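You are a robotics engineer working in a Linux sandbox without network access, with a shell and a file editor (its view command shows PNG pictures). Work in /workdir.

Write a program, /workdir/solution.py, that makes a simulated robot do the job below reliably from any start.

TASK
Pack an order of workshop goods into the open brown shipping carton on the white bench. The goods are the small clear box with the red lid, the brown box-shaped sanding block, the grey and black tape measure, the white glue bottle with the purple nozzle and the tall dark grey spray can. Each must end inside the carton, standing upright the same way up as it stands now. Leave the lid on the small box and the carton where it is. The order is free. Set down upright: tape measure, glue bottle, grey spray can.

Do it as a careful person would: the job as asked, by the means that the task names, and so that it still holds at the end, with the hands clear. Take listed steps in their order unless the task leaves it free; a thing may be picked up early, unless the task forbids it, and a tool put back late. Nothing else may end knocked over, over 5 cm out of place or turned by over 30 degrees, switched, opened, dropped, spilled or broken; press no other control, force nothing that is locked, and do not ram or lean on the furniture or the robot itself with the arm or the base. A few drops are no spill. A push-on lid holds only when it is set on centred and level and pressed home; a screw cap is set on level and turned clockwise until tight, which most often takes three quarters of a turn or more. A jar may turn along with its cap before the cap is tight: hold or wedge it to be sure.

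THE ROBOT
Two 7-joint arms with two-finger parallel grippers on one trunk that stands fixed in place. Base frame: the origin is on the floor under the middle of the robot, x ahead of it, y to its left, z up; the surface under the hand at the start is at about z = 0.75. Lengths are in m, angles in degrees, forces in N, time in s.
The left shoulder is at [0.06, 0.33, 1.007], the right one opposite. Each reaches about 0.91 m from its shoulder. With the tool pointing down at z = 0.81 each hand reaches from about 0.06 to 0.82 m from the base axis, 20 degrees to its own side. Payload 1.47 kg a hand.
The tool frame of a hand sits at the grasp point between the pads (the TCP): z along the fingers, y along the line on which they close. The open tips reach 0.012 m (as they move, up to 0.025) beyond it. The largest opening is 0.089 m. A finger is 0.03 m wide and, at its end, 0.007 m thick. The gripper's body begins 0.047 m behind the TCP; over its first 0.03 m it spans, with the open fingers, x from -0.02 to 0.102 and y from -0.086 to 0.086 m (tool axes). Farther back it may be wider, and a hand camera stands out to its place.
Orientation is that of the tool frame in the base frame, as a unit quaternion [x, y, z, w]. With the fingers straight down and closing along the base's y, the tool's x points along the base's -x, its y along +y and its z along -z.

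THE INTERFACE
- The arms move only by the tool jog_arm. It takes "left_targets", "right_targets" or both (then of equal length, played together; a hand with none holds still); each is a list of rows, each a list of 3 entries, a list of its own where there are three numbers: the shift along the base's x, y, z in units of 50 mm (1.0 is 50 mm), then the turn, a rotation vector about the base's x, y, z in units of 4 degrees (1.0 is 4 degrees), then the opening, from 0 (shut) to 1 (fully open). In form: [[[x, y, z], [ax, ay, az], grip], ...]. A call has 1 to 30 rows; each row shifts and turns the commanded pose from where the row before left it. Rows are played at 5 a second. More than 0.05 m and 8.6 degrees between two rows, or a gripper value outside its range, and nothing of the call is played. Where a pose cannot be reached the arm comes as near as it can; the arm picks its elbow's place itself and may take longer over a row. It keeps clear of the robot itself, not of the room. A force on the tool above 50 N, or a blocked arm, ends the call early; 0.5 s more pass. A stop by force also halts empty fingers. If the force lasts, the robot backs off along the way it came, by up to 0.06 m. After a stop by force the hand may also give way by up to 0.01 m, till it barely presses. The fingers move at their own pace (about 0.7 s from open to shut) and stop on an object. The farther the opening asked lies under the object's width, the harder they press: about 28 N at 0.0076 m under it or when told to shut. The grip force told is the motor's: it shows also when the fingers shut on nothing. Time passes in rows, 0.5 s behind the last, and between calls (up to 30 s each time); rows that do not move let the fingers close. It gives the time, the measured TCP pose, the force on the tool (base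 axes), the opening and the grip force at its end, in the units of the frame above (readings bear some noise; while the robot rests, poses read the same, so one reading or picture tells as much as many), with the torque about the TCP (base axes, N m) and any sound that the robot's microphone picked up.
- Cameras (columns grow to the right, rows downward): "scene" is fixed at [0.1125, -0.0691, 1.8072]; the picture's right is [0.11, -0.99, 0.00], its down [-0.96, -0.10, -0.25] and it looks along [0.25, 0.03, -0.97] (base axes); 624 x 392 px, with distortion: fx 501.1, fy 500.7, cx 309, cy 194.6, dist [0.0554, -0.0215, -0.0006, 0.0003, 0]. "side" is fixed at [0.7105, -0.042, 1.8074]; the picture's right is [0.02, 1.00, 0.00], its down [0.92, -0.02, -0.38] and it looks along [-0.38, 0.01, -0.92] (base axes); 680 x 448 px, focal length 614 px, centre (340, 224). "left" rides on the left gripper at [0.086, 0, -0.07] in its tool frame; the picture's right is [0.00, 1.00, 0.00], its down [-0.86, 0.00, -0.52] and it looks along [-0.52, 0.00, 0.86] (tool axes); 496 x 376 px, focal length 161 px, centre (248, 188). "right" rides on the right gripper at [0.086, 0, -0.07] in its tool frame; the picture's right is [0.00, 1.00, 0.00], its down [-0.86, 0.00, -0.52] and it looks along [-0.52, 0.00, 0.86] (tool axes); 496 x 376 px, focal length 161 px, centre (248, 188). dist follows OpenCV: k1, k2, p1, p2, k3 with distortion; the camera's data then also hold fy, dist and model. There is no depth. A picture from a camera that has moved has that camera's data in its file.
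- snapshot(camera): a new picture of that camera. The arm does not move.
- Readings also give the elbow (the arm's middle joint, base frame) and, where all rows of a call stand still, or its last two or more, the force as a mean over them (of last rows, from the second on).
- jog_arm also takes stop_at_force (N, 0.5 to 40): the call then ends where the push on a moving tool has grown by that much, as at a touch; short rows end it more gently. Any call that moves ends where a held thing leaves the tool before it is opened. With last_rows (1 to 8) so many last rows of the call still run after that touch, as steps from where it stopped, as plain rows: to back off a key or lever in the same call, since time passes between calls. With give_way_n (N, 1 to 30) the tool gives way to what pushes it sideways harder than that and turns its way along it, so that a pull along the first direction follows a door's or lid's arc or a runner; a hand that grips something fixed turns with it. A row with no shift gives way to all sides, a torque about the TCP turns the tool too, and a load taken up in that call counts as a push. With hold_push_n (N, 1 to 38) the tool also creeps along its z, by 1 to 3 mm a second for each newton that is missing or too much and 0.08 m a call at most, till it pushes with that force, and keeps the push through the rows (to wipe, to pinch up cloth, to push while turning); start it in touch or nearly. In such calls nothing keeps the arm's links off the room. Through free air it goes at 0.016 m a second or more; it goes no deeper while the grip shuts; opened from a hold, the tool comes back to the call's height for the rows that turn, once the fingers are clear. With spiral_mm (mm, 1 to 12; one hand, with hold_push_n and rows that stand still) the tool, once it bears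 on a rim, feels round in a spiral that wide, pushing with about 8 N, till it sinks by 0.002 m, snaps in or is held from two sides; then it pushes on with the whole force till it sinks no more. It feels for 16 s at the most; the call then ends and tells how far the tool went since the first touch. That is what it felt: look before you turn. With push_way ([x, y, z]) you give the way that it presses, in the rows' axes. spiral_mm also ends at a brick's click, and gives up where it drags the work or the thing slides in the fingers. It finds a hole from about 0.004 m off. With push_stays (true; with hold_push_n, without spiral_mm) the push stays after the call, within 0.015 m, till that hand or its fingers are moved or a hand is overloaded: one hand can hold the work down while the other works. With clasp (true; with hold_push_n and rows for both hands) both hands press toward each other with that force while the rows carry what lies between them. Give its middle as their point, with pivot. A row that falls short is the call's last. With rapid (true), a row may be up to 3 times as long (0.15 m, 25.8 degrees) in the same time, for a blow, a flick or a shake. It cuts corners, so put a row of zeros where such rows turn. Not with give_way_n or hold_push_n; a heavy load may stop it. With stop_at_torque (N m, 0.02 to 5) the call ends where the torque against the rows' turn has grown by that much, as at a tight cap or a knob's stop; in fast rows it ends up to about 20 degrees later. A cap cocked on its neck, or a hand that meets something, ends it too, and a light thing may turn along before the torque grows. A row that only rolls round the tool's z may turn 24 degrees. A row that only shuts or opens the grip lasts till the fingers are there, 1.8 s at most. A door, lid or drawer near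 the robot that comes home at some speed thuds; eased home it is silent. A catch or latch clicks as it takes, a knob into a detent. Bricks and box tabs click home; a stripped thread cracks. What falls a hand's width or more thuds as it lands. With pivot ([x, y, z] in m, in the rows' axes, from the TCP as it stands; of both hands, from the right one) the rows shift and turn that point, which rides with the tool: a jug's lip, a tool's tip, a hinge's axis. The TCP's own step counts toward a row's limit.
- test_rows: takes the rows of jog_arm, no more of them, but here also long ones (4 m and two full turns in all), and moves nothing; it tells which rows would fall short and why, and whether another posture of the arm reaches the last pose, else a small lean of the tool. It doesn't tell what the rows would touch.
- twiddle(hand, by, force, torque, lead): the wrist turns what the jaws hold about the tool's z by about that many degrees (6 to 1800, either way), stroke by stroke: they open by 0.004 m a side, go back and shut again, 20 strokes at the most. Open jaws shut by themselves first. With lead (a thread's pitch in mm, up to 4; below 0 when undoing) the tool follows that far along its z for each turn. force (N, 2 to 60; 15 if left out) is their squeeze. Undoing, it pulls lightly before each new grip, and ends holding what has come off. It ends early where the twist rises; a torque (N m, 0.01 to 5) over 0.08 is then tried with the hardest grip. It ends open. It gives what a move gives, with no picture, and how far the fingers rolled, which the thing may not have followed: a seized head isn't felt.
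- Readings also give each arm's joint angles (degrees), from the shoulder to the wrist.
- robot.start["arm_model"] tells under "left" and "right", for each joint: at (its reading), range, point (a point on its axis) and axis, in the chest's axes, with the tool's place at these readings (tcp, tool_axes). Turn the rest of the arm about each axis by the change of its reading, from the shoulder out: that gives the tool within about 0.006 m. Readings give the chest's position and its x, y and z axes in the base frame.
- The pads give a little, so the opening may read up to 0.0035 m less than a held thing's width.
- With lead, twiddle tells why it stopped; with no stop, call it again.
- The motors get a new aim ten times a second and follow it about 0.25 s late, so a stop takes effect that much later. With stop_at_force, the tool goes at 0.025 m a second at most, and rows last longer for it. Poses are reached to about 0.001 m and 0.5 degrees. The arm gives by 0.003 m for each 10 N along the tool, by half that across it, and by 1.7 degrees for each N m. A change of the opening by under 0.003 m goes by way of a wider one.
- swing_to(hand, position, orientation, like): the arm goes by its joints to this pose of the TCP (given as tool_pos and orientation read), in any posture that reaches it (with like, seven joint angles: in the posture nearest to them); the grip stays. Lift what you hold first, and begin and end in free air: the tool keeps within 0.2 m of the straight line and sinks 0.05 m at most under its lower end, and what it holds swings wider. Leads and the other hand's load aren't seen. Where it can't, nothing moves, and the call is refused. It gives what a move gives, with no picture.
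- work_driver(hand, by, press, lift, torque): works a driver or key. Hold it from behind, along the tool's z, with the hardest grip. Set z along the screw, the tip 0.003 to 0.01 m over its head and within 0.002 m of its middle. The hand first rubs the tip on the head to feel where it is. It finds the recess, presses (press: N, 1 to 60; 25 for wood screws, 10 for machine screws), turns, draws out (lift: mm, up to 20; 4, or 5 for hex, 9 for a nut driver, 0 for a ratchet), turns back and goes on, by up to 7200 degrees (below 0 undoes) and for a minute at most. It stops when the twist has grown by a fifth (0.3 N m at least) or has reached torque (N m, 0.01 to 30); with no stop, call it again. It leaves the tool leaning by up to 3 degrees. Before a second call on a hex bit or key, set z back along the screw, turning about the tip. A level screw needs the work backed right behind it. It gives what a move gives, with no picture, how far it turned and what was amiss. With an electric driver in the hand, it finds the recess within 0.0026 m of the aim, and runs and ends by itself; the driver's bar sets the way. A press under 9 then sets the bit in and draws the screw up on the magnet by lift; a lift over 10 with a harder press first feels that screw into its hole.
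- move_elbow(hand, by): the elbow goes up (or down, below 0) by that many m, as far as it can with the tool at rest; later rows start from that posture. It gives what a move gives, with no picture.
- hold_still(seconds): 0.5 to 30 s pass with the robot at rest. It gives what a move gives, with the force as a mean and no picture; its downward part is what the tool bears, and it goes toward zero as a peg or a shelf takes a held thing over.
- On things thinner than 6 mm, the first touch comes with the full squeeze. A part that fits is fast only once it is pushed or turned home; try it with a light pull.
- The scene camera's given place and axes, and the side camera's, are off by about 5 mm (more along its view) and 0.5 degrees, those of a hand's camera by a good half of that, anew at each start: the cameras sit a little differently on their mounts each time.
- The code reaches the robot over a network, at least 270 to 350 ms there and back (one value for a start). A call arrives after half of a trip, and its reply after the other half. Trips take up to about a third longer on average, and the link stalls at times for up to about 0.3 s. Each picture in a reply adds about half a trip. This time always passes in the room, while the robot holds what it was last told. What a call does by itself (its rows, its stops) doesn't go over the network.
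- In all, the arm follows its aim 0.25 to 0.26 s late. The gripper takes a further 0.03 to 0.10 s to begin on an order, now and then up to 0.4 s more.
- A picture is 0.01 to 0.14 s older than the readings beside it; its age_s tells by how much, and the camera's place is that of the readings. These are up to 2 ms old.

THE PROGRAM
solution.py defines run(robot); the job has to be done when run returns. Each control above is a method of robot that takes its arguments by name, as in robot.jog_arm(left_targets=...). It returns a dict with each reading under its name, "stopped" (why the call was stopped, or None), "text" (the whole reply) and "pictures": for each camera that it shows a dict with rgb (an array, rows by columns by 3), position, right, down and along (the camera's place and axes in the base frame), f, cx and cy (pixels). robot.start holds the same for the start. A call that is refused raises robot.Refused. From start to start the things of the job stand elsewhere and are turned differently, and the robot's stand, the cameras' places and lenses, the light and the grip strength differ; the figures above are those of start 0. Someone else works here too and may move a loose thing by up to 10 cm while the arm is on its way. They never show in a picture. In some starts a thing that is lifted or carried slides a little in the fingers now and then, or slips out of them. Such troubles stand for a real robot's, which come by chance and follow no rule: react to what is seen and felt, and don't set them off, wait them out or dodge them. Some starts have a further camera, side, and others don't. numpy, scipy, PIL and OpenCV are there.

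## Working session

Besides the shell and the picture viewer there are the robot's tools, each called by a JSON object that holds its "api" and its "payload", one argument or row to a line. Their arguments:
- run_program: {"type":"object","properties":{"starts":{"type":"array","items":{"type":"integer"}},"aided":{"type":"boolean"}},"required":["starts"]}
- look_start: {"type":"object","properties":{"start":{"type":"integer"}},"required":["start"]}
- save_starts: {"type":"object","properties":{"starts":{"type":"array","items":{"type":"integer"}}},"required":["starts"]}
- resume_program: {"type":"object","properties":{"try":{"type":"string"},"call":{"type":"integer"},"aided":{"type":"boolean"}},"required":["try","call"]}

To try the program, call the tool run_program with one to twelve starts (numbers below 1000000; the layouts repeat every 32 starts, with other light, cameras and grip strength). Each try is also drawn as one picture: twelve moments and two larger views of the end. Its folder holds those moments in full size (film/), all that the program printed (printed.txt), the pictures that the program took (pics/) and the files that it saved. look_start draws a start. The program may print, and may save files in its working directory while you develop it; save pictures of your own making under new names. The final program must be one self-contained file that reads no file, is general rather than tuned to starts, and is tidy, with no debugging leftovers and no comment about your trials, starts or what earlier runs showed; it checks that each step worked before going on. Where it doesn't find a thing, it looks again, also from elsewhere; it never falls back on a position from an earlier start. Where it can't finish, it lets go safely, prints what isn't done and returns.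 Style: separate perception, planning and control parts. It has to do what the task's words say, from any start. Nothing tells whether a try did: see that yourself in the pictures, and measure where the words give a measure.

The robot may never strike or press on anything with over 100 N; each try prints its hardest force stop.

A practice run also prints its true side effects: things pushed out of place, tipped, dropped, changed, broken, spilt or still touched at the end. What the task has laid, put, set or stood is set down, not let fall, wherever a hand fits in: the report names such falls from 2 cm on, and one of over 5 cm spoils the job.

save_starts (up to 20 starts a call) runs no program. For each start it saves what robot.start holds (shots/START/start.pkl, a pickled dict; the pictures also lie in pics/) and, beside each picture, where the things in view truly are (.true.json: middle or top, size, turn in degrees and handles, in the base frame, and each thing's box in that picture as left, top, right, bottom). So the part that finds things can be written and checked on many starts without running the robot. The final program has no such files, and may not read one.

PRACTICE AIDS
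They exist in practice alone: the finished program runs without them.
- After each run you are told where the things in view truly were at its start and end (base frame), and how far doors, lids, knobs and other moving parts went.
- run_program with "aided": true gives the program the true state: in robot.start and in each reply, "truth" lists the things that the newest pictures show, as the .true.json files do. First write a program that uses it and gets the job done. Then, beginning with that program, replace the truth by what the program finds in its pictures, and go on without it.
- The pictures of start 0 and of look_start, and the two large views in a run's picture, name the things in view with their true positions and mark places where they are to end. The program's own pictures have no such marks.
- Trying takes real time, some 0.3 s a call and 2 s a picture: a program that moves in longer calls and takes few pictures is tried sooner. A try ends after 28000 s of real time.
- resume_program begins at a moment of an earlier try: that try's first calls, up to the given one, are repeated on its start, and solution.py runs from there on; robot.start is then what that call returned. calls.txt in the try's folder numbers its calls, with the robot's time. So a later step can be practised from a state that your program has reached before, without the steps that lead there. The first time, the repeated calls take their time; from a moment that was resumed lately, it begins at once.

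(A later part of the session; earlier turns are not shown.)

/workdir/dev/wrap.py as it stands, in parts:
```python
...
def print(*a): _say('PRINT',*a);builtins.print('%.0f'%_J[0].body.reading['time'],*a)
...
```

```bash
cd /workdir && sed -n 290,570p src/20_perception.py; cat dev/wrap.py; cat dev/lg.sh; cat build.sh
```

```text
    cover: float

    @property
    def convincing(self):
        return self.quality > CONVINCING[self.thing.name]

    @property
    def plausible(self):
        """Good enough to confirm what is expected anyway."""
        return self.quality > 0.75 * CONVINCING[self.thing.name]


def level_spots(places, height, yaws):
    """Spots (x, y, z, yaw) at all places (x, y) and yaws."""
    feet = np.c_[places, np.broadcast_to(height, len(places))]
    return np.c_[np.repeat(feet, len(yaws), 0), np.tile(yaws, len(feet))]


def on_surface(places, yaws, carton):
    """Spots on the bench or on the carton's floor."""
    return level_spots(places, BENCH_Z + CARTON_FLOOR * lies_in(carton, np.c_[places, 0 * places[:, 0]]), yaws)


def centred(measure, spot, step, turn):
    """The middle of the peak of measure(spots) at the spot."""
    spots = spot + np.insert(grid([-2] * 3, [2] * 3, 1) * [step, step, turn], 2, 0, axis=1)
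    values = measure(spots)
    return np.average(spots, axis=0, weights=np.exp((values - values.max()) / 0.015))


def settle(rest, views, spots, carton):
    """The best fit near any of the spots."""
    turns = rest.period > 0
    for slack, keep in ((0.006, 5), (0.003, 3), (0.002, 1)):
        spots, values = climb(lambda s: rest.match(views, s, carton, slack)[0], spots, 0.6 * slack, 15 * slack * turns, 5)
        spots = distinct(spots, values, keep, 0.006, 0.2)
    spot = centred(lambda s: rest.match(views, s, carton, 0.0025)[0], spots[0], 0.0017, 0.035 * turns)
    return Sighting(rest.thing(spot), values.max(), rest.match(views, spot[None], carton, 0.002)[1][0])


def search(rest, views, carton, area=WORK_AREA, ruled_out=()):
    """The best fit of a thing that rests in this way anywhere in the area."""
    places = grid(*area, 0.012)
    for place in ruled_out:
        places = places[np.linalg.norm(places - place, axis=1) > 0.04]
    spots = on_surface(places, np.arange(0, max(rest.period, 0.1), np.pi / 8), carton)
    spots = spots[np.argsort(-rest.votes(views, spots, carton))[:1200]]
    spots = distinct(spots, rest.match(views, spots, carton, 0.009)[0], 12, 0.02, 0.7)
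    return settle(rest, views, spots, carton)


def rectangle(half_x, half_y, z, count=12):
    """Points along a level rectangle's sides, and the outward directions there."""
    share = (np.arange(count) + 0.5) / count * 2 - 1
    sides = [(np.c_[np.full(count, s), share], (s, 0, 0)) for s in (1, -1)]
    sides += [(np.c_[share, np.full(count, s)], (0, s, 0)) for s in (1, -1)]
    return (np.vstack([np.c_[p * [half_x, half_y], np.full(count, z)] for p, _ in sides]),
            np.repeat([n for _, n in sides], count, 0))


def carton_bulk(views, spots):
    """How much of the carton's inside looks like cardboard, less how much around it does."""
    walls = KINDS["carton"].solids[0]
    inside = np.vstack([rectangle(walls.half_x - 0.015, walls.half_y - 0.015, z, 4)[0] for z in (0.01, walls.top)])
    around = np.vstack([rectangle(walls.half_x + 0.05, walls.half_y + 0.05, z, 4)[0] for z in (0, walls.top)])
    score = 0
    for points, sign in ((put(inside, spots), 1), (put(around, spots), -0.5)):
        total, weight = 0, 0
        for view in views:
            pixels = view.project(points)[0]
            seen = sample(view.clear, pixels)
            total, weight = total + (seen * sample(view.shares["brown"], pixels)).sum(1), weight + seen.sum(1)
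        score = score + sign * total / (weight + 8)
    return score


def carton_rim(views, spots, slack):
    """From 0 to 1, how well the rim lies on edges with cardboard on their inner side; and its cover."""
    walls = KINDS["carton"].solids[0]
    points, outward = rectangle(walls.half_x + 0.0035, walls.half_y + 0.0035, walls.top, 16)
    inner, outer = (put(points + way * (0.0035 + slack) * outward, spots) for way in (-1, 1))
    middle = put(points, spots)
    total, weight = 0, 0
    for view in views:
        a, b, c = (view.project(p)[0] for p in (inner, middle, outer))
        seen = sample(view.clear, a) * sample(view.clear, c) / len(points)
        value = (view.edge(a, b) + view.edge(b, c)) / 2 * (0.3 + 0.7 * sample(view.shares["brown"], a))
        total, weight = total + (seen * value).sum(1), weight + seen.sum(1)
    return total / (weight + 0.15), weight


def settle_carton(views, spot, leeway):
    """The best fit of the carton's rim within leeway of the spot."""
    offsets = grid([-leeway] * 3, [leeway] * 3, 0.005)
    spots = spot + np.insert(offsets * [1, 1, 5], 2, 0, axis=1)
    spots = distinct(spots, carton_rim(views, spots, 0.005)[0], 6, 0.008, 0.05)
    for slack in (0.004, 0.002):
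        spots, values = climb(lambda s: carton_rim(views, s, slack)[0], spots, 0.4 * slack, 2 * slack, 6)
    best = centred(lambda s: carton_rim(views, s, 0.003)[0], spots[values.argmax()], 0.0015, 0.008)
    return Sighting(standing("carton", *best), values.max(), carton_rim(views, best[None], 0.002)[1][0])


def search_carton(views):
    """Fits of the carton's rim wherever the views show much cardboard."""
    places, yaws = grid(*WORK_AREA, 0.025), np.arange(0, np.pi, np.pi / 15)
    spots = level_spots(places, BENCH_Z, yaws)
    seeds = distinct(spots, carton_bulk(views, spots), 12, 0.07, 0.5)
    seeds = climb(lambda s: carton_bulk(views, s), seeds, 0.008, 0.05, 6)[0]
    return [settle_carton(views, seed, 0.035) for seed in seeds]


def vessel_outline(name, views, spots, carton, slack):
    """Up to 1, how well a pale vessel's outlines show: what is clear looks darker inside, what is white lighter."""
    parts, total, weight, count = KINDS[name].parts, 0, 0, 32
    for view, (colour, corners) in product(views, parts):
        points, outward, _ = view.outline(put(corners, spots), count)
        pixels, scale = view.project(points)
        gap = np.maximum(slack * scale, 1.2)[..., None] * outward
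        inner, outer = pixels - gap, pixels + gap
        seen = view.sees(points, outer, carton) * sample(view.clear, inner) / (count * len(parts))
        lighter = sample(view.shades, inner)[..., 0] - sample(view.shades, outer)[..., 0]
        value = np.tanh(lighter / (0.06 if colour == "white" else -0.06))
        value *= sample(view.pale, inner) * sample(view.pale, outer)
        total, weight = total + (seen * value).sum(1), weight + seen.sum(1)
    return total / (weight + 1)


def search_vessel(name, views, things):
    """The best fit of a vessel wherever the known things leave room for it."""
    spots, carton = level_spots(grid(*WORK_AREA, 0.01), BENCH_Z, [0.0]), things["carton"]
    free = np.min([thing.distance(spots[:, :3]) for thing in things.values()], axis=0) > 0.05
    spots = spots[free & ~lies_in(carton, spots[:, :3])]
    spots = distinct(spots, vessel_outline(name, views, spots, carton, 0.006), 8, 0.03, 1)
    for slack in (0.005, 0.003):
        spots, values = climb(lambda s: vessel_outline(name, views, s, carton, slack), spots, 0.6 * slack, 0, 5)
    return Sighting(standing(name, *spots[values.argmax()]), values.max(), len(views))


def rest_of(thing):
    return max(RESTS[thing.name], key=lambda rest: rest.axes[2] @ thing.axes[2])


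def aligned(thing, earlier):
    """The thing with its own axes turned, as far as its symmetry allows, to those it had earlier."""
    rest = rest_of(thing)
    if rest is not rest_of(earlier):
        return thing
    spot, yaw = rest.spot(thing), rest.spot(earlier)[3]
    spot[3] = yaw + (wrap(spot[3] - yaw, rest.period) if rest.period else 0)
    return rest.thing(spot)


def shift_between(a, b):
    """The farthest that a thing's foot, top or side has moved from one place to the other."""
    solid = a.kind.solids[0]
    points = [[0, 0, 0], [0, 0, a.kind.height], [solid.half_x, 0, 0], [-solid.half_x, 0, 0]]
    return np.linalg.norm(a.to_world(points) - b.to_world(points), axis=1).max()


class Scene:
    """Where the carton and the goods are, by the latest pictures."""

    def __init__(self):
        self.things = {}
        self.ruled_out = {name: [] for name in GOODS}
        self.recent_views = []

    @property
    def carton(self):
        return self.things["carton"]

    def packed(self, name):
        thing = self.things.get(name)
        return thing is not None and thing.upright and lies_in(self.carton, thing.origin)

    def remember(self, view):
        self.recent_views = self.recent_views[-15:] + [view]

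    def find_carton(self, views):
        found = search_carton(views)
        if "carton" in self.things:
            found.append(settle_carton(views, np.r_[self.carton.origin, self.carton.yaw], 0.035))
        bulks = carton_bulk(views, np.array([np.r_[s.thing.origin, s.thing.yaw] for s in found]))
        best = found[np.argmax(0.3 * bulks + [s.quality for s in found])]
        if best.convincing:
            self.things["carton"] = best.thing

    def find_vessels(self, views):
        for name in (name for name in VESSELS if name not in self.things):
            sighting = search_vessel(name, views, self.things)
            if sighting.convincing:
                self.things[name] = sighting.thing

    def track_carton(self, view):
        """Notes if the carton is plainly seen somewhat off its known place."""
        sighting = settle_carton([view], np.r_[self.carton.origin, self.carton.yaw], 0.03)
        if sighting.convincing and sighting.cover > 0.4 and shift_between(sighting.thing, self.carton) > 0.012:
            self.things["carton"] = sighting.thing

    def in_place(self, name, views):
        """How well the views show the thing just where it is thought to be."""
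        rest = rest_of(self.things[name])
        quality, cover = rest.match(views, rest.spot(self.things[name])[None], self.carton, 0.003)
        return Sighting(self.things[name], quality[0], cover[0])

    def refit(self, name, views):
        """The best fit right by the thing's last place."""
        rest = rest_of(self.things[name])
        sighting = settle(rest, views, rest.spot(self.things[name])[None], self.carton)
        return replace(sighting, thing=aligned(sighting.thing, self.things[name]))

    def nearby(self, name, views, rests):
        """The best fit within a hand's span of the thing's last place; a tie goes to that place."""
        last = self.things[name]
        area = np.clip(last.middle[:2] + [[-0.13], [0.13]], *WORK_AREA)
        here = self.refit(name, views)
        best = max((search(rest, views, self.carton, area) for rest in rests), key=lambda s: s.quality)
        margin = 0.01 if rest_of(best.thing) is rest_of(last) and not last.upright else 0.08
        if best.convincing and best.quality > here.quality + margin:
            return replace(best, thing=aligned(best.thing, last))
        return here

    def has_moved(self, name, view):
        """Whether a view from the gripping pose shows the thing elsewhere than expected, or not at all."""
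        sighting = self.refit(name, [view])
        return not sighting.plausible or shift_between(sighting.thing, self.things[name]) > 0.011

    def find(self, name, views):
        """Searches the whole work area for a thing; forgets it if it is not seen."""
        found = [search(rest, views, self.carton, WORK_AREA, self.ruled_out[name]) for rest in RESTS[name]]
        best = max(found, key=lambda s: s.quality)
        self.things.pop(name, None)
        if best.quality > 0.85 * CONVINCING[name]:
            self.things[name] = best.thing

    def review(self, views):
        """Confirms each of the goods that the views cover well, and searches for the others."""
        for name in GOODS:
            if name in self.things:
                if self.in_place(name, views).cover < 1.2:
                    continue
                sighting = self.nearby(name, views, RESTS[name])
                if sighting.convincing or (sighting.plausible and self.packed(name)):
                    self.note(sighting.thing)
                    continue
            self.find(name, views)

    def note(self, thing, tolerance=0.014):
        """Takes over a new place of a thing unless it merely confirms the known one."""
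        if shift_between(thing, self.things[thing.name]) > tolerance:
            self.things[thing.name] = thing

    def rule_out(self, thing):
        self.ruled_out[thing.name].append(thing.middle[:2])

    def watch(self, but, view):
        """Notes if any of the goods but one is plainly seen at another place than the known one."""
        for name in (name for name in GOODS if name != but and name in self.things):
            here = self.in_place(name, [view])
            if here.cover > 0.6 and not here.convincing:
                sighting = self.nearby(name, [view], [rest_of(here.thing)])
                if sighting.quality > CONVINCING[name] + 0.1 and sighting.cover > 0.6:
                    self.note(sighting.thing, 0.02)

    def open_places(self):
        """Places (x, y, z, radius) before the robot, each with how far round it there is nothing but bench top.

        The known things do not count: the bench goes on under them.
        """
        points = grid((0.21, -0.42, BENCH_Z), (0.63, 0.46, BENCH_Z), 0.01)
        bare = np.max([thing.distance(points) < 0.02 for thing in self.things.values()], axis=0)
        for view in self.recent_views:
            pixels = view.project(points)[0]
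            bare |= view.sees(points, pixels, self.carton) * sample(view.pale, pixels) > 0.6
        bare = cv2.medianBlur(np.uint8(bare.reshape(len(np.unique(points[:, 1])), -1)), 3)
        radii = 0.01 * cv2.distanceTransform(np.pad(bare, 1), cv2.DIST_L2, 5)[1:-1, 1:-1]
        places = np.dstack([points.reshape(*bare.shape, 3), radii])[::2, ::2].reshape(-1, 4)
        return places[(places[:, 3] > 0.04) & (places[:, 0] < 0.56)]

# ---------------- development wrapper ----------------
import pickle,time,builtins,traceback,sys as _sys
_LOG=open('log.txt','w');np.set_printoptions(precision=3,suppress=True,linewidth=200)
_NM={'peg box':'box','sanding block':'block','tape measure':'tape','glue bottle':'glue','grey primer can':'can','carton':'carton','measuring jug':'jug','latex dish':'dish'}
_N=[0];_MAX=330;_T={};_L=[];_J=[]
def _stack(n=3):
    f=_sys._getframe(2);o=[]
    while f and len(o)<n:
        if f.f_code.co_name not in('picture','look','play','follow','feel','<lambda>','w','<listcomp>','jog_arm','snapshot'): o.append(f.f_code.co_name)
        f=f.f_back
    return '<'.join(o)
def _say(*a): builtins.print('%.0f'%_J[0].body.reading['time'] if _J else '',*a,file=_LOG,flush=True)
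def print(*a): _say('PRINT',*a);builtins.print('%.0f'%_J[0].body.reading['time'],*a)
def _th(t):
    s='%s(%.3f,%.3f,%.0f%s)'%(t.name,*t.middle[:2],np.degrees(t.yaw),'' if t.upright else ',lying')
    if t.name in _T:
        u=_T[t.name];c=np.array(u.get('centre',u.get('top')));e=(t.middle-c)[:2]*1000
        s+='[e %.0f,%.0f,%.0f%s]'%(*e,0 if t.name=='can' else np.degrees(wrap(t.yaw-np.radians(u['yaw']),np.pi)),' tilt%.0f'%u['tilt'] if u.get('tilt',0)>3 else '')
    return s
_INJ={};_PLAN=None
def _inject(kw):
    f=_sys._getframe(2);names=[];held=None
    while f:
        names.append(f.f_code.co_name)
        if f.f_code.co_name=='transfer': held=f.f_locals.get('held')
        f=f.f_back
    if held is None or held.name not in _INJ: return
    phase,share=_INJ[held.name];key=[a for a in kw if a.endswith('_targets')][0];rows=kw[key]
    if rows[0][2]!=0 or len(rows)<8: return
    if names[2]!={'lift':'transfer','carry':'travel'}[phase]: return
    k=min(int(share*len(rows)),len(rows)-5);g=min((_J[0].body.width(key[:-8])+0.012)/0.089,1)
    for r in rows[k:k+2]: r[2]=g
    _say('INJECT',held.name,phase,share,k,len(rows));del _INJ[held.name]
class _Proxy:
    def __init__(s,r): s.r=r;s.start=r.start;s.Refused=r.Refused;s.take(r.start)
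    def take(s,o):
        for t in o.get('truth') or []:
            if t['name'] in _NM: _T[_NM[t['name']]]=t
    def __getattr__(s,k):
        f=getattr(s.r,k)
        def g(**kw):
            _N[0]+=1
            if _N[0]>_MAX: raise RuntimeError('call limit')
            if k=='jog_arm' and _INJ: _inject(kw)
            try: o=f(**kw)
            except s.Refused as e: _say('REFUSED',k,str(e)[:200]);raise
            s.take(o)
            if k=='snapshot':
                c=kw['camera'];p=dict(o['pictures'][c]);p['rgb']=cv2.imencode('.png',p['rgb'])[1]
                _L.append(dict(cam=c,tag=_stack(),pic=p,truth=o.get('truth'),reading={a:b for a,b in _J[0].body.reading.items() if a not in('pictures','truth','text')},things={n:(t.origin,t.axes) for n,t in _J[0].scene.things.items()},held=None))
                _say('  pic',len(_L)-1,c,_stack())
            else:
                h=kw.get('hand') or('left' if 'left_targets' in kw else 'right')
                p=tool_pose(np.array(o[h+'_tool_pos']),Rotation.from_quat(o[h+'_orientation']).as_matrix())
                _say('   ',k[:3],h[0],_stack(2),p[:3],np.degrees(p[3:]).round(),'w',o[h+'_width'],'F',o[h+'_force'],'elb %.0f'%(100*_J[0].planner.arms[h].elbow_error(np.radians(o[h+'_joint angles']),p)),(o['stopped'] or '')[:70],*[str(o[a])[:80] for a in o if 'reach' in a or 'sound' in a])
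            return o
        return g
def _patch(cls,name,show):
    f=getattr(cls,name)
    def w(self,*a,**k):
        t0=time.process_time();o=f(self,*a,**k);m=show(self,a,o)
        if m: _say(' ',name,m,'cpu %.1f'%(time.process_time()-t0))
        return o
    setattr(cls,name,w)
def _si(s): return _th(s.thing)+' q%.2f c%.1f'%(s.quality,s.cover)
def _mv(m): return '%s %s room %.0f lean %.0f pose %s'%(m.hand,_th(m.thing),m.room*1000,np.degrees(m.grip.lean),m.loaded[0])
def _held(s,a,o):
    if len(a)>2 and a[2] is not None: _L[-1]['held']=(a[2].name,a[2].origin,a[2].axes)
_patch(Job,'view',_held)
_patch(Scene,'nearby',lambda s,a,o:_si(o))
_patch(Scene,'refit',lambda s,a,o:_si(o))
_patch(Scene,'has_moved',lambda s,a,o:str(o)+' '+_si(s.in_place(a[0],[a[1]])))
_patch(Scene,'find',lambda s,a,o:_si(s.in_place(a[0],a[1])) if a[0] in s.things else a[0]+' not found')
_patch(Scene,'find_carton',lambda s,a,o:_th(s.carton) if 'carton' in s.things else 'none')
_patch(Scene,'find_vessels',lambda s,a,o:' '.join(_th(s.things[n]) for n in VESSELS if n in s.things))
_patch(Scene,'track_carton',lambda s,a,o:_th(s.carton))
_patch(Planner,'next_step',lambda s,a,o:'none' if not o else 'SLIDE %s %s %s %s'%(o.hand,_th(o.thing),o.first[0],o.last[0]) if isinstance(o,Slide) else ' -> '.join(_mv(m) for m in o))
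def run(robot):
    job=Job(_Proxy(robot));_J.append(job)
    if _PLAN:
        rng=np.random.default_rng(int(abs(sum(robot.start['left_tool_pos']))*1e4)+_PLAN['seed'])
        for n in rng.choice(_PLAN['names'],_PLAN['count'],replace=False): _INJ[str(n)]=(str(rng.choice(_PLAN['phases'])),round(rng.uniform(.15,.7),2))
        print('inject',_INJ)
    try: job.run()
    except Exception: print(traceback.format_exc()[-900:])
    finally:
        _say('END',*[_th(t) for t in job.scene.things.values()])
        pickle.dump(dict(log=_L,start={k:v for k,v in robot.start.items() if k!='pictures'}),open('log2.pkl','wb'))
#!/bin/bash
# lg.sh run from to
awk -v a=$2 -v b=$3 '$1>=a && $1<=b' /workdir/runs/$1/log.txt | grep -v "refit\|swi \|look_over\|swing_over\|travel<park\|_carton\|back_up" | sed 's/ cpu.*//; s/ elb 0//; s/stopped in row/STOP/; s/(right hand)://; s/(left hand)://; s/the force on the tool changed.*/force/; s/  */ /g' | cut -c1-${4:-200}
#!/bin/bash
cd /workdir; cat src/10_model.py src/20_perception.py src/30_plan.py src/40_control.py src/50_job.py > solution.py
[ "$1" = dev ] && cat dev/wrap.py >> solution.py
[ -n "$2" ] && echo "_PLAN=$2" >> solution.py
python3 -m py_compile solution.py && echo built $1 $2
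```

```bash
cd /workdir && dev/lg.sh 018_start25 300 460 | head -70
```

```text
310 jog r touch_down<lower [ 0.581 -0.189 0.794] [75. 0.] w 0.062 F [-0.3, -0.6, -0.1] elb 4 STOP 10 force
313 jog r set_opening<transfer [ 0.58 -0.189 0.794] [75. 0.] w 0.0767 F [-0.1, -0.1, -0.5] elb 4 
318 pic 22 right transfer<take<pack
318 next_step right tape(0.260,-0.125,111)[e -4,1,5] room 25 lean -30 pose [ 0.26 -0.125 0.795 -1.203 -0.524] -> right tape(0.499,-0.167,-180)[e 235,-41,74] room 15 lean -30 pose [ 0.499 -0.167 0.801 
327 jog r travel<hover [ 0.259 -0.124 1.05 ] [-69. -30.] w 0.0601 F [0.5, -1.0, -0.6] elb 2 
329 pic 23 right hover<close_on<transfer
329 nearby tape(0.267,-0.124,103)[e 3,2,-3] q0.56 c1.0
329 PRINT Looking again: this grip on the tape measure lacks room.
329 next_step right tape(0.267,-0.124,103)[e 3,2,-3] room 25 lean 0 pose [ 0.263 -0.109 0.798 1.803 0. ] -> right tape(0.511,-0.016,-30)[e 247,110,44] room 15 lean 0 pose [ 0.524 -0.024 0.804 5.761 0.
339 jog r travel<hover [ 0.264 -0.109 1.054] [103. -0.] w 0.0601 F [0.9, 0.7, 0.8] 
341 pic 24 right hover<close_on<transfer
341 nearby tape(0.264,-0.126,108)[e -0,0,2] q0.64 c1.0
341 PRINT Looking again: this grip on the tape measure lacks room.
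341 next_step right tape(0.264,-0.126,108)[e -0,0,2] room 25 lean -30 pose [ 0.264 -0.126 0.795 -1.249 -0.524] -> right tape(0.499,-0.167,-180)[e 235,-41,74] room 15 lean -30 pose [ 0.499 -0.167 0.801
350 jog r travel<hover [ 0.264 -0.125 1.049] [-71. -30.] w 0.0601 F [0.1, -0.7, 0.3] elb 1 
352 pic 25 right hover<close_on<transfer
352 nearby tape(0.267,-0.124,102)[e 3,2,-4] q0.55 c1.0
352 PRINT Looking again: this grip on the tape measure lacks room.
352 next_step right tape(0.267,-0.124,102)[e 3,2,-4] room 25 lean 0 pose [ 0.264 -0.109 0.798 1.784 0. ] -> right tape(0.511,-0.016,-30)[e 247,110,44] room 15 lean 0 pose [ 0.524 -0.024 0.804 5.761 0.
361 jog r travel<hover [ 0.264 -0.11 1.052] [102. -0.] w 0.0601 F [-0.5, 0.5, -0.2] 
363 pic 26 right hover<close_on<transfer
363 nearby tape(0.264,-0.126,109)[e -0,0,3] q0.67 c1.0
363 PRINT Looking again: this grip on the tape measure lacks room.
363 next_step right tape(0.264,-0.126,109)[e -0,0,3] room 25 lean -30 pose [ 0.264 -0.126 0.795 -1.238 -0.524] -> right tape(0.499,-0.167,-180)[e 235,-41,74] room 15 lean -30 pose [ 0.499 -0.167 0.801
372 jog r travel<hover [ 0.265 -0.126 1.05 ] [-71. -30.] w 0.0601 F [0.1, -0.5, 0.6] elb 1 
374 pic 27 right hover<close_on<transfer
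374 nearby tape(0.267,-0.125,103)[e 3,1,-3] q0.55 c1.0
374 PRINT Looking again: this grip on the tape measure lacks room.
374 next_step right tape(0.267,-0.125,103)[e 3,1,-3] room 25 lean 0 pose [ 0.263 -0.11 0.798 1.803 0. ] -> right tape(0.511,-0.016,-30)[e 247,110,44] room 15 lean 0 pose [ 0.524 -0.024 0.804 5.761 0. 
384 jog r travel<hover [ 0.263 -0.11 1.054] [103. 0.] w 0.0601 F [-0.1, -0.2, 0.5] 
386 pic 28 right hover<close_on<transfer
386 nearby tape(0.263,-0.126,109)[e -1,0,3] q0.66 c1.0
386 PRINT Looking again: this grip on the tape measure lacks room.
386 next_step right tape(0.263,-0.126,109)[e -1,0,3] room 25 lean -30 pose [ 0.263 -0.126 0.795 -1.248 -0.524] -> right tape(0.499,-0.167,-180)[e 235,-41,74] room 15 lean -30 pose [ 0.499 -0.167 0.801
395 jog r travel<hover [ 0.263 -0.125 1.05 ] [-72. -30.] w 0.0601 F [-0.3, -0.1, 1.0] elb 1 
397 pic 29 right hover<close_on<transfer
397 nearby tape(0.267,-0.124,103)[e 3,2,-3] q0.52 c1.0
397 PRINT Looking again: this grip on the tape measure lacks room.
397 next_step right tape(0.267,-0.124,103)[e 3,2,-3] room 25 lean 0 pose [ 0.263 -0.109 0.798 1.802 0. ] -> right tape(0.511,-0.016,-30)[e 247,110,44] room 15 lean 0 pose [ 0.524 -0.024 0.804 5.761 0.
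407 jog r travel<hover [ 0.264 -0.109 1.053] [103. -0.] w 0.0601 F [0.3, 1.3, 0.5] 
408 pic 30 right hover<close_on<transfer
408 nearby tape(0.263,-0.126,108)[e -1,0,2] q0.64 c1.0
408 PRINT Looking again: this grip on the tape measure lacks room.
408 next_step right tape(0.263,-0.126,108)[e -1,0,2] room 25 lean 0 pose [ 0.268 -0.14 0.798 -1.259 0. ] -> right tape(0.511,-0.016,150)[e 247,110,44] room 15 lean 0 pose [ 0.524 -0.024 0.804 5.761 0.
418 jog r travel<hover [ 0.269 -0.139 1.052] [-72. 0.] w 0.0601 F [1.0, -0.1, 0.2] elb 1 
420 pic 31 right hover<close_on<transfer
420 nearby tape(0.266,-0.123,108)[e 2,3,2] q0.56 c1.0
420 jog r reach_down<close_on [ 0.27 -0.138 0.875] [-72. 0.] w 0.0601 F [0.4, -0.1, 0.3] elb 1 
429 pic 32 right close_on<transfer<take
429 nearby tape(0.266,-0.124,107)[e 2,2,1] q0.63 c1.0
429 jog r reach_down<close_on [ 0.269 -0.138 0.798] [-73. 0.] w 0.0601 F [0.3, -0.3, 0.0] elb 1 
434 pic 33 right close_on<transfer<take
434 has_moved False tape(0.266,-0.124,107)[e 2,2,1] q0.54 c1.0
434 jog r set_opening<close_on [ 0.269 -0.138 0.797] [-73. 0.] w 0.0322 F [0.0, 0.5, 0.1] elb 1 
437 jog r transfer<take [ 0.272 -0.138 0.922] [-73. -0.] w 0.0001 F [-0.4, 0.4, 1.3] elb 1 STOP 8 the held thing left the tool; the comma
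442 PRINT Looking again: the tape measure slipped out of the fingers.
```

```bash
cd /workdir && cat dev/lib2.py dev/theld.py dev/slides.py; ls dev runs
```

```text
import time,sys,pickle,glob
for f in('src/10_model','src/20_perception','src/30_plan','dev/data'): exec(open(f'/workdir/{f}.py').read())
np.set_printoptions(precision=3,suppress=True,linewidth=200)
NM={'peg box':'box','sanding block':'block','tape measure':'tape','glue bottle':'glue','grey primer can':'can','carton':'carton'}
def tru(tr): return {NM[t['name']]:t for t in tr or [] if t['name'] in NM}
class Run:
    def __init__(s,d,limit=120):
        d=glob.glob('/workdir/runs/'+d)[0];s.name=d.split('/')[-1];D=pickle.load(open(d+'/log2.pkl','rb'));s.L=D['log'][:limit];s.start=D['start'];T=tru(s.start.get('truth'))
        for e in s.L:
            T=dict(T);T.update(tru(e['truth']));e['T']=T
        s.C={}
        for h in HANDS:
            I=[i for i,e in enumerate(s.L) if e['cam']==h and e['tag'].startswith('look_over')][:2]
            if I: s.C[h]=HandCamera([s.pic(i) for i in I])
    def pic(s,i): p=dict(s.L[i]['pic']);p['rgb']=cv2.imdecode(p['rgb'],1);return p
    def view(s,i):
        e=s.L[i];return View(s.pic(i),s.C[e['cam']],e['reading'][e['cam']+'_width'],Thing(*e['held']) if e['held'] else None,s.things(i).get('carton'))
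    def things(s,i): return {n:Thing(n,*v) for n,v in s.L[i]['things'].items()}
    def true(s,i,n):
        t=s.L[i]['T'][n];c=t.get('centre',t.get('top'))
        return standing(n,c[0],c[1],0.75 if n=='carton' else c[2]-KINDS[n].height/2+(0.004 if n=='box' else 0),np.radians(t['yaw']))
    def err(s,i,th):
        t=s.L[i]['T'][th.name];c=np.array(t.get('centre',t.get('top')))
        return '(%.0f,%.0f,%.0f°)'%(*((th.middle-c)[:2]*1000),0 if th.name=='can' else np.degrees(wrap(th.yaw-np.radians(t['yaw']),np.pi)))
def draw(v,things,col=(0,255,0),im=None):
    if im is None: im=v.picture['rgb'].copy();im[v.clear<.5]//=2
    for t in things:
        P=[t.to_world(c) for _,c in t.kind.parts] or [t.to_world(ring(.1645,.1245,0,.22))]
        for p in P: cv2.polylines(im,[cv2.convexHull((v.project(p)[0]*8).round().astype(np.int32))],True,col,1,cv2.LINE_AA,3)
    return im
exec(open('/workdir/dev/lib2.py').read())
def helds(pat):
  for d in sorted(sum((glob.glob('/workdir/runs/'+p) for p in pat),[])):
    R=Run(d.split('/')[-1],400)
    for i,e in enumerate(R.L):
        if e['held'] and e['held'][0] in tru(e['truth']):
            h=e['cam'];r=e['reading'];pose=tool_pose(np.array(r[h+'_tool_pos']),Rotation.from_quat(r[h+'_orientation']).as_matrix())
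            yield R,i,pose,Thing(*e['held']),tru(e['truth'])[e['held'][0]]
if __name__=='__main__':
  last=None
  for R,i,pose,held,t in helds(['01[68]*']):
    th=carried(held,pose);e=(np.array(t['centre'])-th.middle)@rot_z(pose[3])*1000
    if R.name!=last: print('\n'+R.name[:3]+R.name[9:],end=' ');last=R.name
    print('%d:%s/%.0f(%.0f,%.0f,%.0f t%d)'%(i,held.name,np.degrees(pose[4]),*e,t['tilt']),end=' ')
import re,sys,glob
for d in sorted(sum((glob.glob('/workdir/runs/'+a) for a in sys.argv[1:]),[])):
    out=[];cur=("?",0,0);inj=False;z=None
    for l in open(d+'/log.txt'):
        m=re.search(r'next_step (\w+) (\w+)\(.*? lean (-?\d+) pose \[(.*?)\] -> .*? pose \[(.*?)\]',l)
        if m: cur=(m[2],int(m[3]),float(m[5].split()[2]));inj=False;z=None
        if 'INJECT' in l: inj=True
        m=re.search(r'touch_down<lower \[(.*?)\]',l)
        if m: z=float(m[1].split()[2])
        if 'set_opening<transfer' in l and z: out.append('%s/%d:%+.0f'%(cur[0],cur[1],(z-cur[2])*1000))
        if 'slipped' in l: out.append('%s/%d:%s'%(cur[0],cur[1],'inj' if inj else 'OUT'))
    print(d.split('/')[-1],' '.join(out))
dev:
cam.py
colstat.py
crop.py
data.py
e1.py
e2.py
e3.py
e4.py
e5.py
e6.py
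e7.py
e8.py
grid.py
job1.py
jug.py
lg.sh
lib2.py
show.py
slides.py
tat.py
tbias.py
theld.py
tjug.py
tjug2.py
tloc.py
tperc.py
tplan.py
troll.py
troute.py
tshape.py
wrap.py
xlib.py

runs:
003_start0
004_start27
005_start28
006_start28
007_start28
008_start31
009_start31
010_start0
011_start0
012_start1
012_start11
012_start16
012_start17
012_start22
012_start28
012_start5
012_start9
013_start0
013_start1
013_start16
013_start22
014_start0
014_start11
014_start17
014_start28
014_start5
014_start9
015_start11
015_start20
015_start21
015_start24
015_start25
015_start26
015_start3
015_start4
016_start10
016_start20
016_start25
016_start6
016_start7
016_start8
017_start10
018_start10
018_start12
018_start13
018_start17
018_start24
018_start25
018_start7
```

```bash
cd /workdir && python3 dev/slides.py '01[2-8]*'; grep -h "held thing left" runs/01[3458]*/log.txt | cut -c1-150
```

```text
012_start1 
012_start11 
012_start16 
012_start17 
012_start22 
012_start28 
012_start5 
012_start9 
013_start0 
013_start1 
013_start16 
013_start22 
014_start0 
014_start11 
014_start17 ?/0:OUT ?/0:OUT
014_start28 
014_start5 
014_start9 
015_start11 box/0:+1 block/0:+0 tape/30:+0 glue/30:+1 can/30:+1
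015_start20 box/0:+2 block/0:+2 tape/-15:+0 glue/30:+1 can/30:+0
015_start21 box/0:+1 block/30:+0 tape/0:+0 glue/15:+0 can/30:+0
015_start24 box/0:+1 block/0:+11 tape/-15:+0 glue/30:+2 can/0:+2
015_start25 box/0:+1 box/0:+0 block/45:+4 block/0:+1 tape/30:+1 glue/30:OUT glue/15:+11 can/15:+4
015_start26 box/0:+1 block/15:-2 tape/-30:+0 glue/30:+1 can/0:+1
015_start3 block/15:+1 box/0:+1 tape/0:+0 glue/0:+0 glue/30:+0 can/15:+0
015_start4 box/0:+0 block/0:+2 tape/-15:+1 glue/0:+0 glue/30:+0 can/30:-2
016_start10 box/0:inj block/30:OUT block/30:+0 tape/0:+6 glue/30:OUT glue/70:+1 glue/30:+1 can/30:inj can/70:OUT
016_start20 box/0:+0 block/15:+0 tape/-15:inj glue/30:inj can/30:+2 tape/-45:-2 tape/0:+0
016_start25 box/0:+2 box/0:+0 block/0:+16 tape/0:inj tape/30:+13 glue/30:OUT glue/30:OUT glue/30:OUT can/15:inj can/15:+2
016_start6 box/0:+0 block/0:+2 tape/0:inj tape/0:+1 glue/0:+0 glue/15:+0 can/30:inj
016_start7 box/0:+0 block/0:inj block/0:+20 tape/30:OUT tape/0:OUT tape/65:+3 tape/0:+1 glue/30:+9 can/30:inj can/30:+7
016_start8 box/0:inj box/0:+1 block/15:+5 block/0:+0 tape/15:+5 glue/30:+3 can/15:+5
274     jog r transfer<pack [0.463 0.353 1.034] [60. 30.] w 0.0 F [0.5, 0.3, 2.2] stopped in row 7 (right hand): the held thing left the tool; the com
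473     jog r transfer<take [0.402 0.285 1.118] [111.  30.] w 0.0001 F [-0.3, -0.9, 3.3] stopped in row 11 (right hand): the held thing left the tool;
212     jog r transfer<take [0.475 0.174 0.974] [72.  0.] w 0.0 F [-0.1, -0.7, 0.7] elb 0 stopped in row 10 (right hand): the held thing left the tool
217     jog r transfer<take [0.344 0.05  0.975] [-142.   -1.] w 0.0 F [0.1, 0.5, 4.1] elb 0 stopped in row 10 (right hand): the held thing left the to
283     jog r transfer<take [0.459 0.346 1.047] [62. 30.] w 0.0 F [0.1, 0.4, -2.2] elb 0 stopped in row 8 (right hand): the held thing left the tool; 
342     jog r transfer<take [0.453 0.327 1.104] [66. 31.] w 0.0 F [0.0, -0.8, 2.7] elb 0 stopped in row 10 (right hand): the held thing left the tool;
437     jog r transfer<take [ 0.272 -0.138  0.922] [-73.  -0.] w 0.0001 F [-0.4, 0.4, 1.3] elb 1 stopped in row 8 (right hand): the held thing left th
513     jog r travel<set_down [ 0.34  -0.085  1.052] [66. -0.] w 0.0003 F [0.2, -0.4, -0.4] elb 1 stopped in row 11 (right hand): the held thing left 
626     jog r transfer<take [0.442 0.32  1.007] [121.  45.] w 0.0 F [-0.3, 0.3, 2.8] elb 1 stopped in row 9 (right hand): the held thing left the tool
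639     jog l touch_down<lower [0.371 0.004 1.056] [-170.   60.] w 0.0001 F [0.1, 0.1, 1.2] elb 1 stopped in row 11 (left hand): the held thing left tTraceback (most recent call last):
  File "/workdir/dev/slides.py", line 4, in <module>
    for l in open(d+'/log.txt'):
             ~~~~^^^^^^^^^^^^^^
FileNotFoundError: [Errno 2] No such file or directory: '/workdir/runs/017_start10/log.txt'
```

```bash
cd /workdir && python3 dev/theld.py; dev/lg.sh 018_start7 560 900 | cut -c1-190 | head -90
```

```text
01610 23:block/30(-0,0,-0 t0) 28:tape/-0(-0,0,-6 t0) 74:glue/70(3,0,-0 t5) 79:glue/30(-1,0,-1 t1) 
01620 9:box/0(1,-1,-5 t1) 14:block/15(-3,-0,-0 t0) 33:can/30(-1,-1,-3 t1) 41:tape/-45(-2,0,3 t1) 46:tape/-0(0,-0,0 t0) 
01625 9:box/-0(-2,-0,-5 t1) 14:box/0(-1,1,-4 t0) 21:block/0(1,0,-16 t0) 35:tape/30(1,0,-13 t105) 77:can/15(-1,-1,0 t0) 
0166 9:box/0(1,-1,-5 t0) 18:block/0(-3,-2,-4 t6) 36:tape/0(-1,0,-0 t0) 41:glue/0(0,-2,-1 t1) 46:glue/15(-3,0,0 t0) 
0167 9:box/0(-1,-0,-4 t1) 21:block/0(-1,-0,-19 t1) 45:tape/65(-1,-0,-3 t1) 50:tape/-0(1,-0,-1 t1) 55:glue/30(-1,-1,-3 t0) 67:can/30(2,-0,-1 t1) 
0168 16:box/0(2,-1,-4 t1) 21:block/15(-3,-0,-8 t4) 26:block/0(-1,-3,-0 t1) 31:tape/15(1,-0,0 t1) 32:tape/15(2,0,1 t0) 42:glue/30(-0,-0,-3 t1) 47:can/15(1,0,-6 t0) 
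01810 9:box/-0(-1,-0,-5 t0) 14:block/0(-2,-0,-0 t2) 26:tape/0(0,0,-3 t4) 31:glue/15(-1,-0,-7 t1) 36:can/-0(0,-0,-0 t1) 
01812 9:box/-0(1,-1,-5 t0) 14:block/-0(2,0,1 t0) 19:tape/0(0,-0,-1 t1) 27:glue/30(-1,-0,-1 t1) 32:can/-0(0,0,1 t0) 
01813 9:box/0(-1,-0,-5 t0) 14:block/-0(0,-1,-2 t0) 27:tape/0(-3,0,-8 t2) 32:glue/-35(-4,-1,-1 t1) 37:can/30(-2,1,0 t0) 
01817 9:box/-0(-1,1,-6 t0) 14:block/0(0,-0,-1 t0) 19:tape/-0(-1,-1,-0 t0) 60:can/30(-2,-0,1 t0) 
01824 9:box/1(2,-0,-2 t1) 14:block/0(4,0,-1 t0) 19:tape/-15(2,1,-1 t4) 25:glue/30(-1,0,0 t1) 30:can/30(-1,0,-7 t0) 
01825 9:box/-0(-1,0,-5 t1) 14:box/0(-2,-1,-3 t0) 21:block/-0(1,0,-11 t0) 62:glue/30(-1,-0,1 t1) 67:can/15(-0,-1,1 t1) 
0187 15:box/0(-1,-0,-4 t0) 20:block/-0(-2,0,-11 t1) 25:tape/-0(1,0,-1 t1) 30:glue/45(-2,0,-1 t1) 41:can/0(6,-0,-4 t0) 42:can/-0(5,1,-30 t0) 43:can/-0(5,0,-30 t0) 44:can/-0(6,-0,-36 t0) 53:can/60(2,-0,-3 t0) 566 jog r set_opening<transfer [0.508 0.071 0.974] [-180. 0.] w 0.0672 F [-0.5, -0.7, -0.3] elb 3 
571 pic 45 right transfer<take<pack
571 PRINT Looking again: the spray can is not seen standing where it was put.
592 nearby box(0.581,-0.217,160)[e 0,-1,-1] q0.64 c2.5
592 nearby block(0.713,-0.315,-47)[e 2,1,2] q0.57 c3.0
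592 nearby tape(0.567,-0.321,-103)[e 0,0,6] q0.57 c3.0
592 nearby glue(0.739,-0.208,68)[e 0,3,-1] q0.68 c2.0
592 find can(0.424,0.071,-88,lying)[e 1,3,0 tilt90] q0.51 c2.9
592 next_step left can(0.424,0.071,-88,lying)[e 1,3,0 tilt90] room 25 lean 60 pose [ 0.406 0.07 0.78 -3.104 -0.524] -> left can(0.350,0.000,-80)[e -73,-68,0 tilt90] room 25 lean 60 pose [0.3
612 jog l travel<hover [0.407 0.073 1.036] [-178. -30.] w 0.0849 F [0.5, 0.5, 0.4] 
613 pic 50 left hover<close_on<transfer
613 nearby can(0.422,0.067,-88,lying)[e -1,-1,0 tilt90] q0.65 c0.5
613 jog l reach_down<close_on [0.405 0.064 0.855] [-178. -30.] w 0.0849 F [0.0, -1.3, -0.5] 
623 pic 51 left close_on<transfer<take
623 nearby can(0.422,0.068,-88,lying)[e -1,-0,0 tilt90] q0.66 c0.7
623 jog l reach_down<close_on [0.404 0.067 0.782] [-178. -30.] w 0.0849 F [-0.1, -0.1, 0.1] 
628 pic 52 left close_on<transfer<take
628 has_moved False can(0.422,0.067,-88,lying)[e -1,-1,0 tilt90] q0.66 c0.4
628 jog l set_opening<close_on [0.404 0.067 0.782] [-178. -30.] w 0.0509 F [-0.5, 0.4, 0.1] 
630 jog l transfer<take [0.404 0.067 1.035] [-178. -30.] w 0.0509 F [1.0, 0.6, -2.3] elb 1 
634 jog l travel<set_down [0.372 0.004 1.13 ] [-170. 60.] w 0.0509 F [-0.5, -0.7, -3.0] elb 1 
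639 pic 53 left check_place<set_down<transfer
639 jog l touch_down<lower [0.371 0.004 1.056] [-170. 60.] w 0.0001 F [0.1, 0.1, 1.2] elb 1 STOP 11 the held thing left the tool; the comma
646 PRINT Looking again: the spray can slipped out of the fingers.
671 nearby box(0.582,-0.217,162)[e 1,-1,1] q0.61 c2.5
671 nearby block(0.715,-0.315,-51)[e 4,1,-2] q0.57 c2.5
671 nearby tape(0.566,-0.319,-112)[e -1,2,-3] q0.58 c2.9
671 nearby glue(0.739,-0.208,68)[e -0,3,-1] q0.61 c1.8
671 find can not found
716 find can not found
716 find_vessels jug(0.670,0.248,0)[e -15,8,30] dish(0.699,0.068,0)[e -1,3,-90]
773 find can not found
773 find_vessels jug(0.670,0.248,0)[e -15,8,30] dish(0.699,0.068,0)[e -1,3,-90]
828 find can not found
828 find_vessels jug(0.670,0.248,0)[e -15,8,30] dish(0.699,0.068,0)[e -1,3,-90]
828 next_step none
847 nearby box(0.583,-0.217,161)[e 2,-1,0] q0.60 c2.0
847 nearby block(0.714,-0.316,-49)[e 3,-0,0] q0.61 c2.0
847 nearby tape(0.565,-0.319,-110)[e -2,2,-1] q0.64 c2.0
847 nearby glue(0.740,-0.208,62)[e 1,3,-7] q0.63 c1.6
847 find can not found
887 find can not found
887 find_vessels jug(0.670,0.248,0)[e -15,8,30] dish(0.699,0.068,0)[e -1,3,-90]
```

```bash
cd /workdir && dev/lg.sh 018_start7 400 567 | cut -c1-220 | head -70; ls runs/018_start7 runs/018_start7/film
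```

```text
402 jog r travel<hover [0.467 0.034 1.187] [-180. -0.] w 0.0843 F [-0.7, -0.6, -0.1] 
403 pic 34 right hover<close_on<transfer
403 nearby can(0.521,0.077,0)[e 20,6,0] q0.45 c0.8
403 jog r reach_down<close_on [0.522 0.078 1.008] [180. -0.] w 0.0847 F [0.2, -1.3, -0.3] 
413 pic 35 right close_on<transfer<take
413 nearby can(0.504,0.071,0)[e 3,-0,0] q0.40 c0.8
417 PRINT Looking again: the spray can is at another place now.
417 next_step right can(0.504,0.071,0)[e 3,-0,0] room 25 lean 0 pose [0.504 0.071 0.932 3.142 0. ] -> right can(0.634,-0.343,86)[e 133,-414,0] room 20 lean 0 pose [ 0.634 -0.343 0.938 4.638 0. ]
420 jog r travel<hover [0.465 0.036 1.187] [180. -0.] w 0.0847 F [-0.1, 0.0, 0.8] 
421 pic 36 right hover<close_on<transfer
421 nearby block(0.717,-0.316,-53)[e 6,0,-4] q0.46 c0.8
421 nearby can(0.520,0.076,0)[e 19,5,0] q0.42 c0.8
421 jog r reach_down<close_on [0.52 0.077 1.009] [180. 0.] w 0.0842 F [-0.1, -0.5, 0.7] elb 1 
432 pic 37 right close_on<transfer<take
432 nearby can(0.506,0.071,0)[e 5,-0,0] q0.38 c0.8
436 PRINT Looking again: the spray can is at another place now.
436 next_step right can(0.506,0.071,0)[e 5,-0,0] room 25 lean 0 pose [0.506 0.071 0.932 3.142 0. ] -> right can(0.634,-0.343,86)[e 133,-414,0] room 20 lean 0 pose [ 0.634 -0.343 0.938 4.638 0. ]
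438 jog r travel<hover [0.466 0.035 1.187] [180. -0.] w 0.0848 F [-0.8, -0.3, -0.8] 
439 pic 38 right hover<close_on<transfer
439 nearby can(0.517,0.076,0)[e 16,5,0] q0.45 c0.8
439 jog r reach_down<close_on [0.517 0.076 1.008] [180. 0.] w 0.0844 F [0.1, -0.8, -0.9] 
450 pic 39 right close_on<transfer<take
450 nearby can(0.506,0.071,0)[e 5,-0,0] q0.38 c0.8
450 jog r reach_down<close_on [0.507 0.07 0.933] [180. -0.] w 0.0849 F [-0.1, -0.3, 0.2] 
455 pic 40 right close_on<transfer<take
455 has_moved False can(0.506,0.071,0)[e 5,-0,0] q0.57 c0.8
455 jog r set_opening<close_on [0.507 0.07 0.933] [180. -0.] w 0.0522 F [-0.2, 1.0, 0.0] 
457 jog r transfer<take [0.468 0.035 1.186] [180. -0.] w 0.0522 F [0.4, -1.0, -2.5] 
461 jog r travel<set_down [ 0.537 -0.154 1.188] [43. -0.] w 0.0522 F [0.1, 0.3, -3.6] elb 1 
468 jog r travel<set_down [ 0.605 -0.342 1.187] [-94. 0.] w 0.0516 F [0.1, 0.2, -3.0] elb 3 
475 pic 41 right check_place<set_down<transfer
475 jog r touch_down<lower [ 0.634 -0.341 1.067] [-94. 0.] w 0.0435 F [0.3, -0.5, -3.3] elb 5 STOP 17 force
484 jog r travel<set_down [ 0.606 -0.342 1.188] [43. -0.] w 0.0435 F [-0.8, 0.8, -3.5] elb 1 
491 jog r travel<set_down [ 0.606 -0.342 1.189] [86. -0.] w 0.0435 F [-0.2, 1.2, -3.4] elb 1 
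494 pic 42 right check_place<set_down<transfer
494 nearby tape(0.563,-0.321,-102)[e -4,0,7] q0.60 c0.9
494 jog r touch_down<lower [ 0.633 -0.342 0.968] [86. 0.] w 0.0435 F [-0.7, -0.2, -1.2] elb 2 STOP 29 force
508 jog r travel<set_down [ 0.512 -0.303 1.188] [-4. -0.] w 0.0435 F [0.6, -0.1, -2.1] 
514 pic 43 right check_place<set_down<transfer
514 jog r touch_down<lower [ 0.513 -0.302 0.968] [-4. 0.] w 0.0435 F [-0.4, 0.9, -1.6] STOP 28 force
528 jog r travel<set_down [ 0.607 -0.32 1.19 ] [-35. -0.] w 0.0435 F [0.7, 0.0, -2.5] elb 1 
530 pic 44 right check_place<set_down<transfer
530 jog r touch_down<lower [ 0.62 -0.321 0.974] [-34. 0.] w 0.0435 F [1.2, -0.4, -3.7] elb 2 STOP 27 force
544 jog r travel<set_down [ 0.516 -0.091 1.189] [104. 0.] w 0.0435 F [0.6, -1.7, -2.5] elb 1 
551 jog r travel<set_down [0.465 0.035 1.188] [-180. -0.] w 0.0435 F [0.5, 0.4, -2.9] elb 2 
555 jog r touch_down<lower [0.508 0.071 0.974] [-180. 0.] w 0.0435 F [-0.1, 0.0, -2.9] elb 3 STOP 28 force
566 jog r set_opening<transfer [0.508 0.071 0.974] [-180. 0.] w 0.0672 F [-0.5, -0.7, -0.3] elb 3 
runs/018_start7:
calls.txt
film
film.png
log.txt
log2.pkl
pics
printed.txt
solution.py

runs/018_start7/film:
00_0s.png
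01_24s.png
02_51s.png
03_123s.png
04_167s.png
05_224s.png
06_286s.png
07_356s.png
08_450s.png
09_607s.png
10_765s.png
11_925s.png
```

```bash
cd /workdir && grep -n "" runs/018_start7/calls.txt | sed -n 1,3p | cut -c1-200; awk '{print}' runs/018_start7/calls.txt | cut -c1-160 | grep -E " (4[6-9][0-9]|5[0-7][0-9])\.[0-9]" | head -50
```

```text
1:1 1.5 s jog_arm
2:2 3.4 s jog_arm
3:3 6.4 s swing_to
141 460.8 s jog_arm
142 467.8 s jog_arm
143 474.8 s jog_arm
144 475.1 s snapshot
145 482.0 s jog_arm
146 484.2 s jog_arm
147 491.3 s jog_arm
148 494.1 s jog_arm
149 494.5 s snapshot
150 505.4 s jog_arm
151 508.5 s jog_arm
152 513.7 s jog_arm
153 514.1 s snapshot
154 524.6 s jog_arm
155 527.5 s jog_arm
156 530.2 s jog_arm
157 530.6 s snapshot
158 541.1 s jog_arm
159 543.9 s jog_arm
160 551.0 s jog_arm
161 555.2 s jog_arm
162 565.9 s jog_arm
163 567.5 s jog_arm
164 570.6 s jog_arm
165 571.0 s snapshot
166 575.0 s swing_to
167 576.8 s jog_arm
168 577.1 s snapshot
169 579.1 s swing_to
```

```bash
cd /workdir && cat > solution.py <<'E'
import numpy as np
def run(robot):
    def show(tag,cam='right'):
        o=robot.snapshot(camera=cam)
        print(tag,[(t['name'],np.round(t.get('centre',t.get('top')),4).tolist(),t.get('tilt'),t.get('yaw')) for t in o['truth'] if 'can' in t['name']])
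    def jog(rows,**k):
        o=robot.jog_arm(right_targets=rows,**k);print(o['right_tool_pos'],o['right_width'],o['right_force'],o['stopped'])
    show('stop');show('stop','scene')
    print(robot.hold_still(seconds=1.0)['right_force'])
    g=0.067/0.089
    jog([[[0,0,0],[0,0,0],g]]*2);show('open');
    jog([[[0,0,0],[0,0,0],g]]*4);show('open2')
    jog([[[0,0,0.2],[0,0,0],g]]*2);show('up')
E
```

```text
(no output)
```

{"api": "resume_program", "payload": {
  "try": "018_start7",
  "call": 162,
  "aided": true
}}

```text
start 7: the program ran to its end; ended at 575 s after 9 calls; force stops 0; side effects: primer can tipped; picture: runs/019_start7/film.png
truly, at the start (base frame, m): peg box middle [0.35, -0.34, 0.78], turned -90.0 degrees; carton top [0.638, -0.272, 0.756], turned -4.0 degrees; sanding block middle [0.343, -0.18, 0.765], turned -44.0 degrees; tape measure middle [0.412, -0.008, 0.783], turned 76.0 degrees; glue bottle middle [0.418, 0.387, 0.837], turned -56.0 degrees; grey primer can middle [0.501, 0.071, 0.857], turned 179.0 degrees; lid middle [0.35, -0.34, 0.809], turned -90.0 degrees; open cardboard box middle [0.64, -0.275, 0.86], turned -4.0 degrees; measuring jug middle [0.685, 0.24, 0.822], turned -30.0 degrees; latex dish middle [0.7, 0.065, 0.775], turned -90.0 degrees; pale coir ply middle [0.415, -0.529, 0.752], its own corners [[0.246, -0.465, 0.752], [0.249, -0.564, 0.752], [0.582, -0.626, 0.752], [0.587, -0.443, 0.752]], 100% lying open; long coir sheet middle [0.425, -0.529, 0.751], its own corners [[0.226, -0.464, 0.751], [0.228, -0.564, 0.751], [0.622, -0.626, 0.751], [0.629, -0.446, 0.751]], 100% lying open; tiny coir wisp middle [0.266, -0.448, 0.754]
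truly, at the end (base frame, m): peg box middle [0.581, -0.216, 0.786], turned -19.0 degrees; carton top [0.638, -0.272, 0.756], turned -4.0 degrees; sanding block middle [0.711, -0.316, 0.771], turned -49.0 degrees; tape measure middle [0.567, -0.321, 0.789], turned -109.0 degrees; glue bottle middle [0.739, -0.211, 0.843], turned -111.0 degrees; grey primer can middle [0.424, 0.069, 0.776], turned 92.0 degrees; latex dish middle [0.7, 0.065, 0.775], turned -90.0 degrees; measuring jug middle [0.685, 0.24, 0.822], turned -30.0 degrees; lid middle [0.581, -0.216, 0.815], turned -19.0 degrees; open cardboard box middle [0.64, -0.275, 0.86], turned -4.0 degrees
stop [('grey primer can', [0.527, 0.071, 0.86], 15, 171.0)]
stop [('grey primer can', [0.527, 0.071, 0.86], 15, 171.0)]
[0.9, -0.3, -2.5]
[0.5078, 0.0709, 0.9744] 0.0674 [-0.1, 0.7, -0.4] None
open [('grey primer can', [0.424, 0.069, 0.776], 90, 92.0)]
[0.5079, 0.0709, 0.9744] 0.0674 [1.1, 0.8, -0.3] None
open2 [('grey primer can', [0.424, 0.069, 0.776], 90, 92.0)]
[0.5063, 0.0709, 0.9942] 0.0674 [0.4, 0.2, -0.8] None
up [('grey primer can', [0.424, 0.069, 0.776], 90, 92.0)]
```

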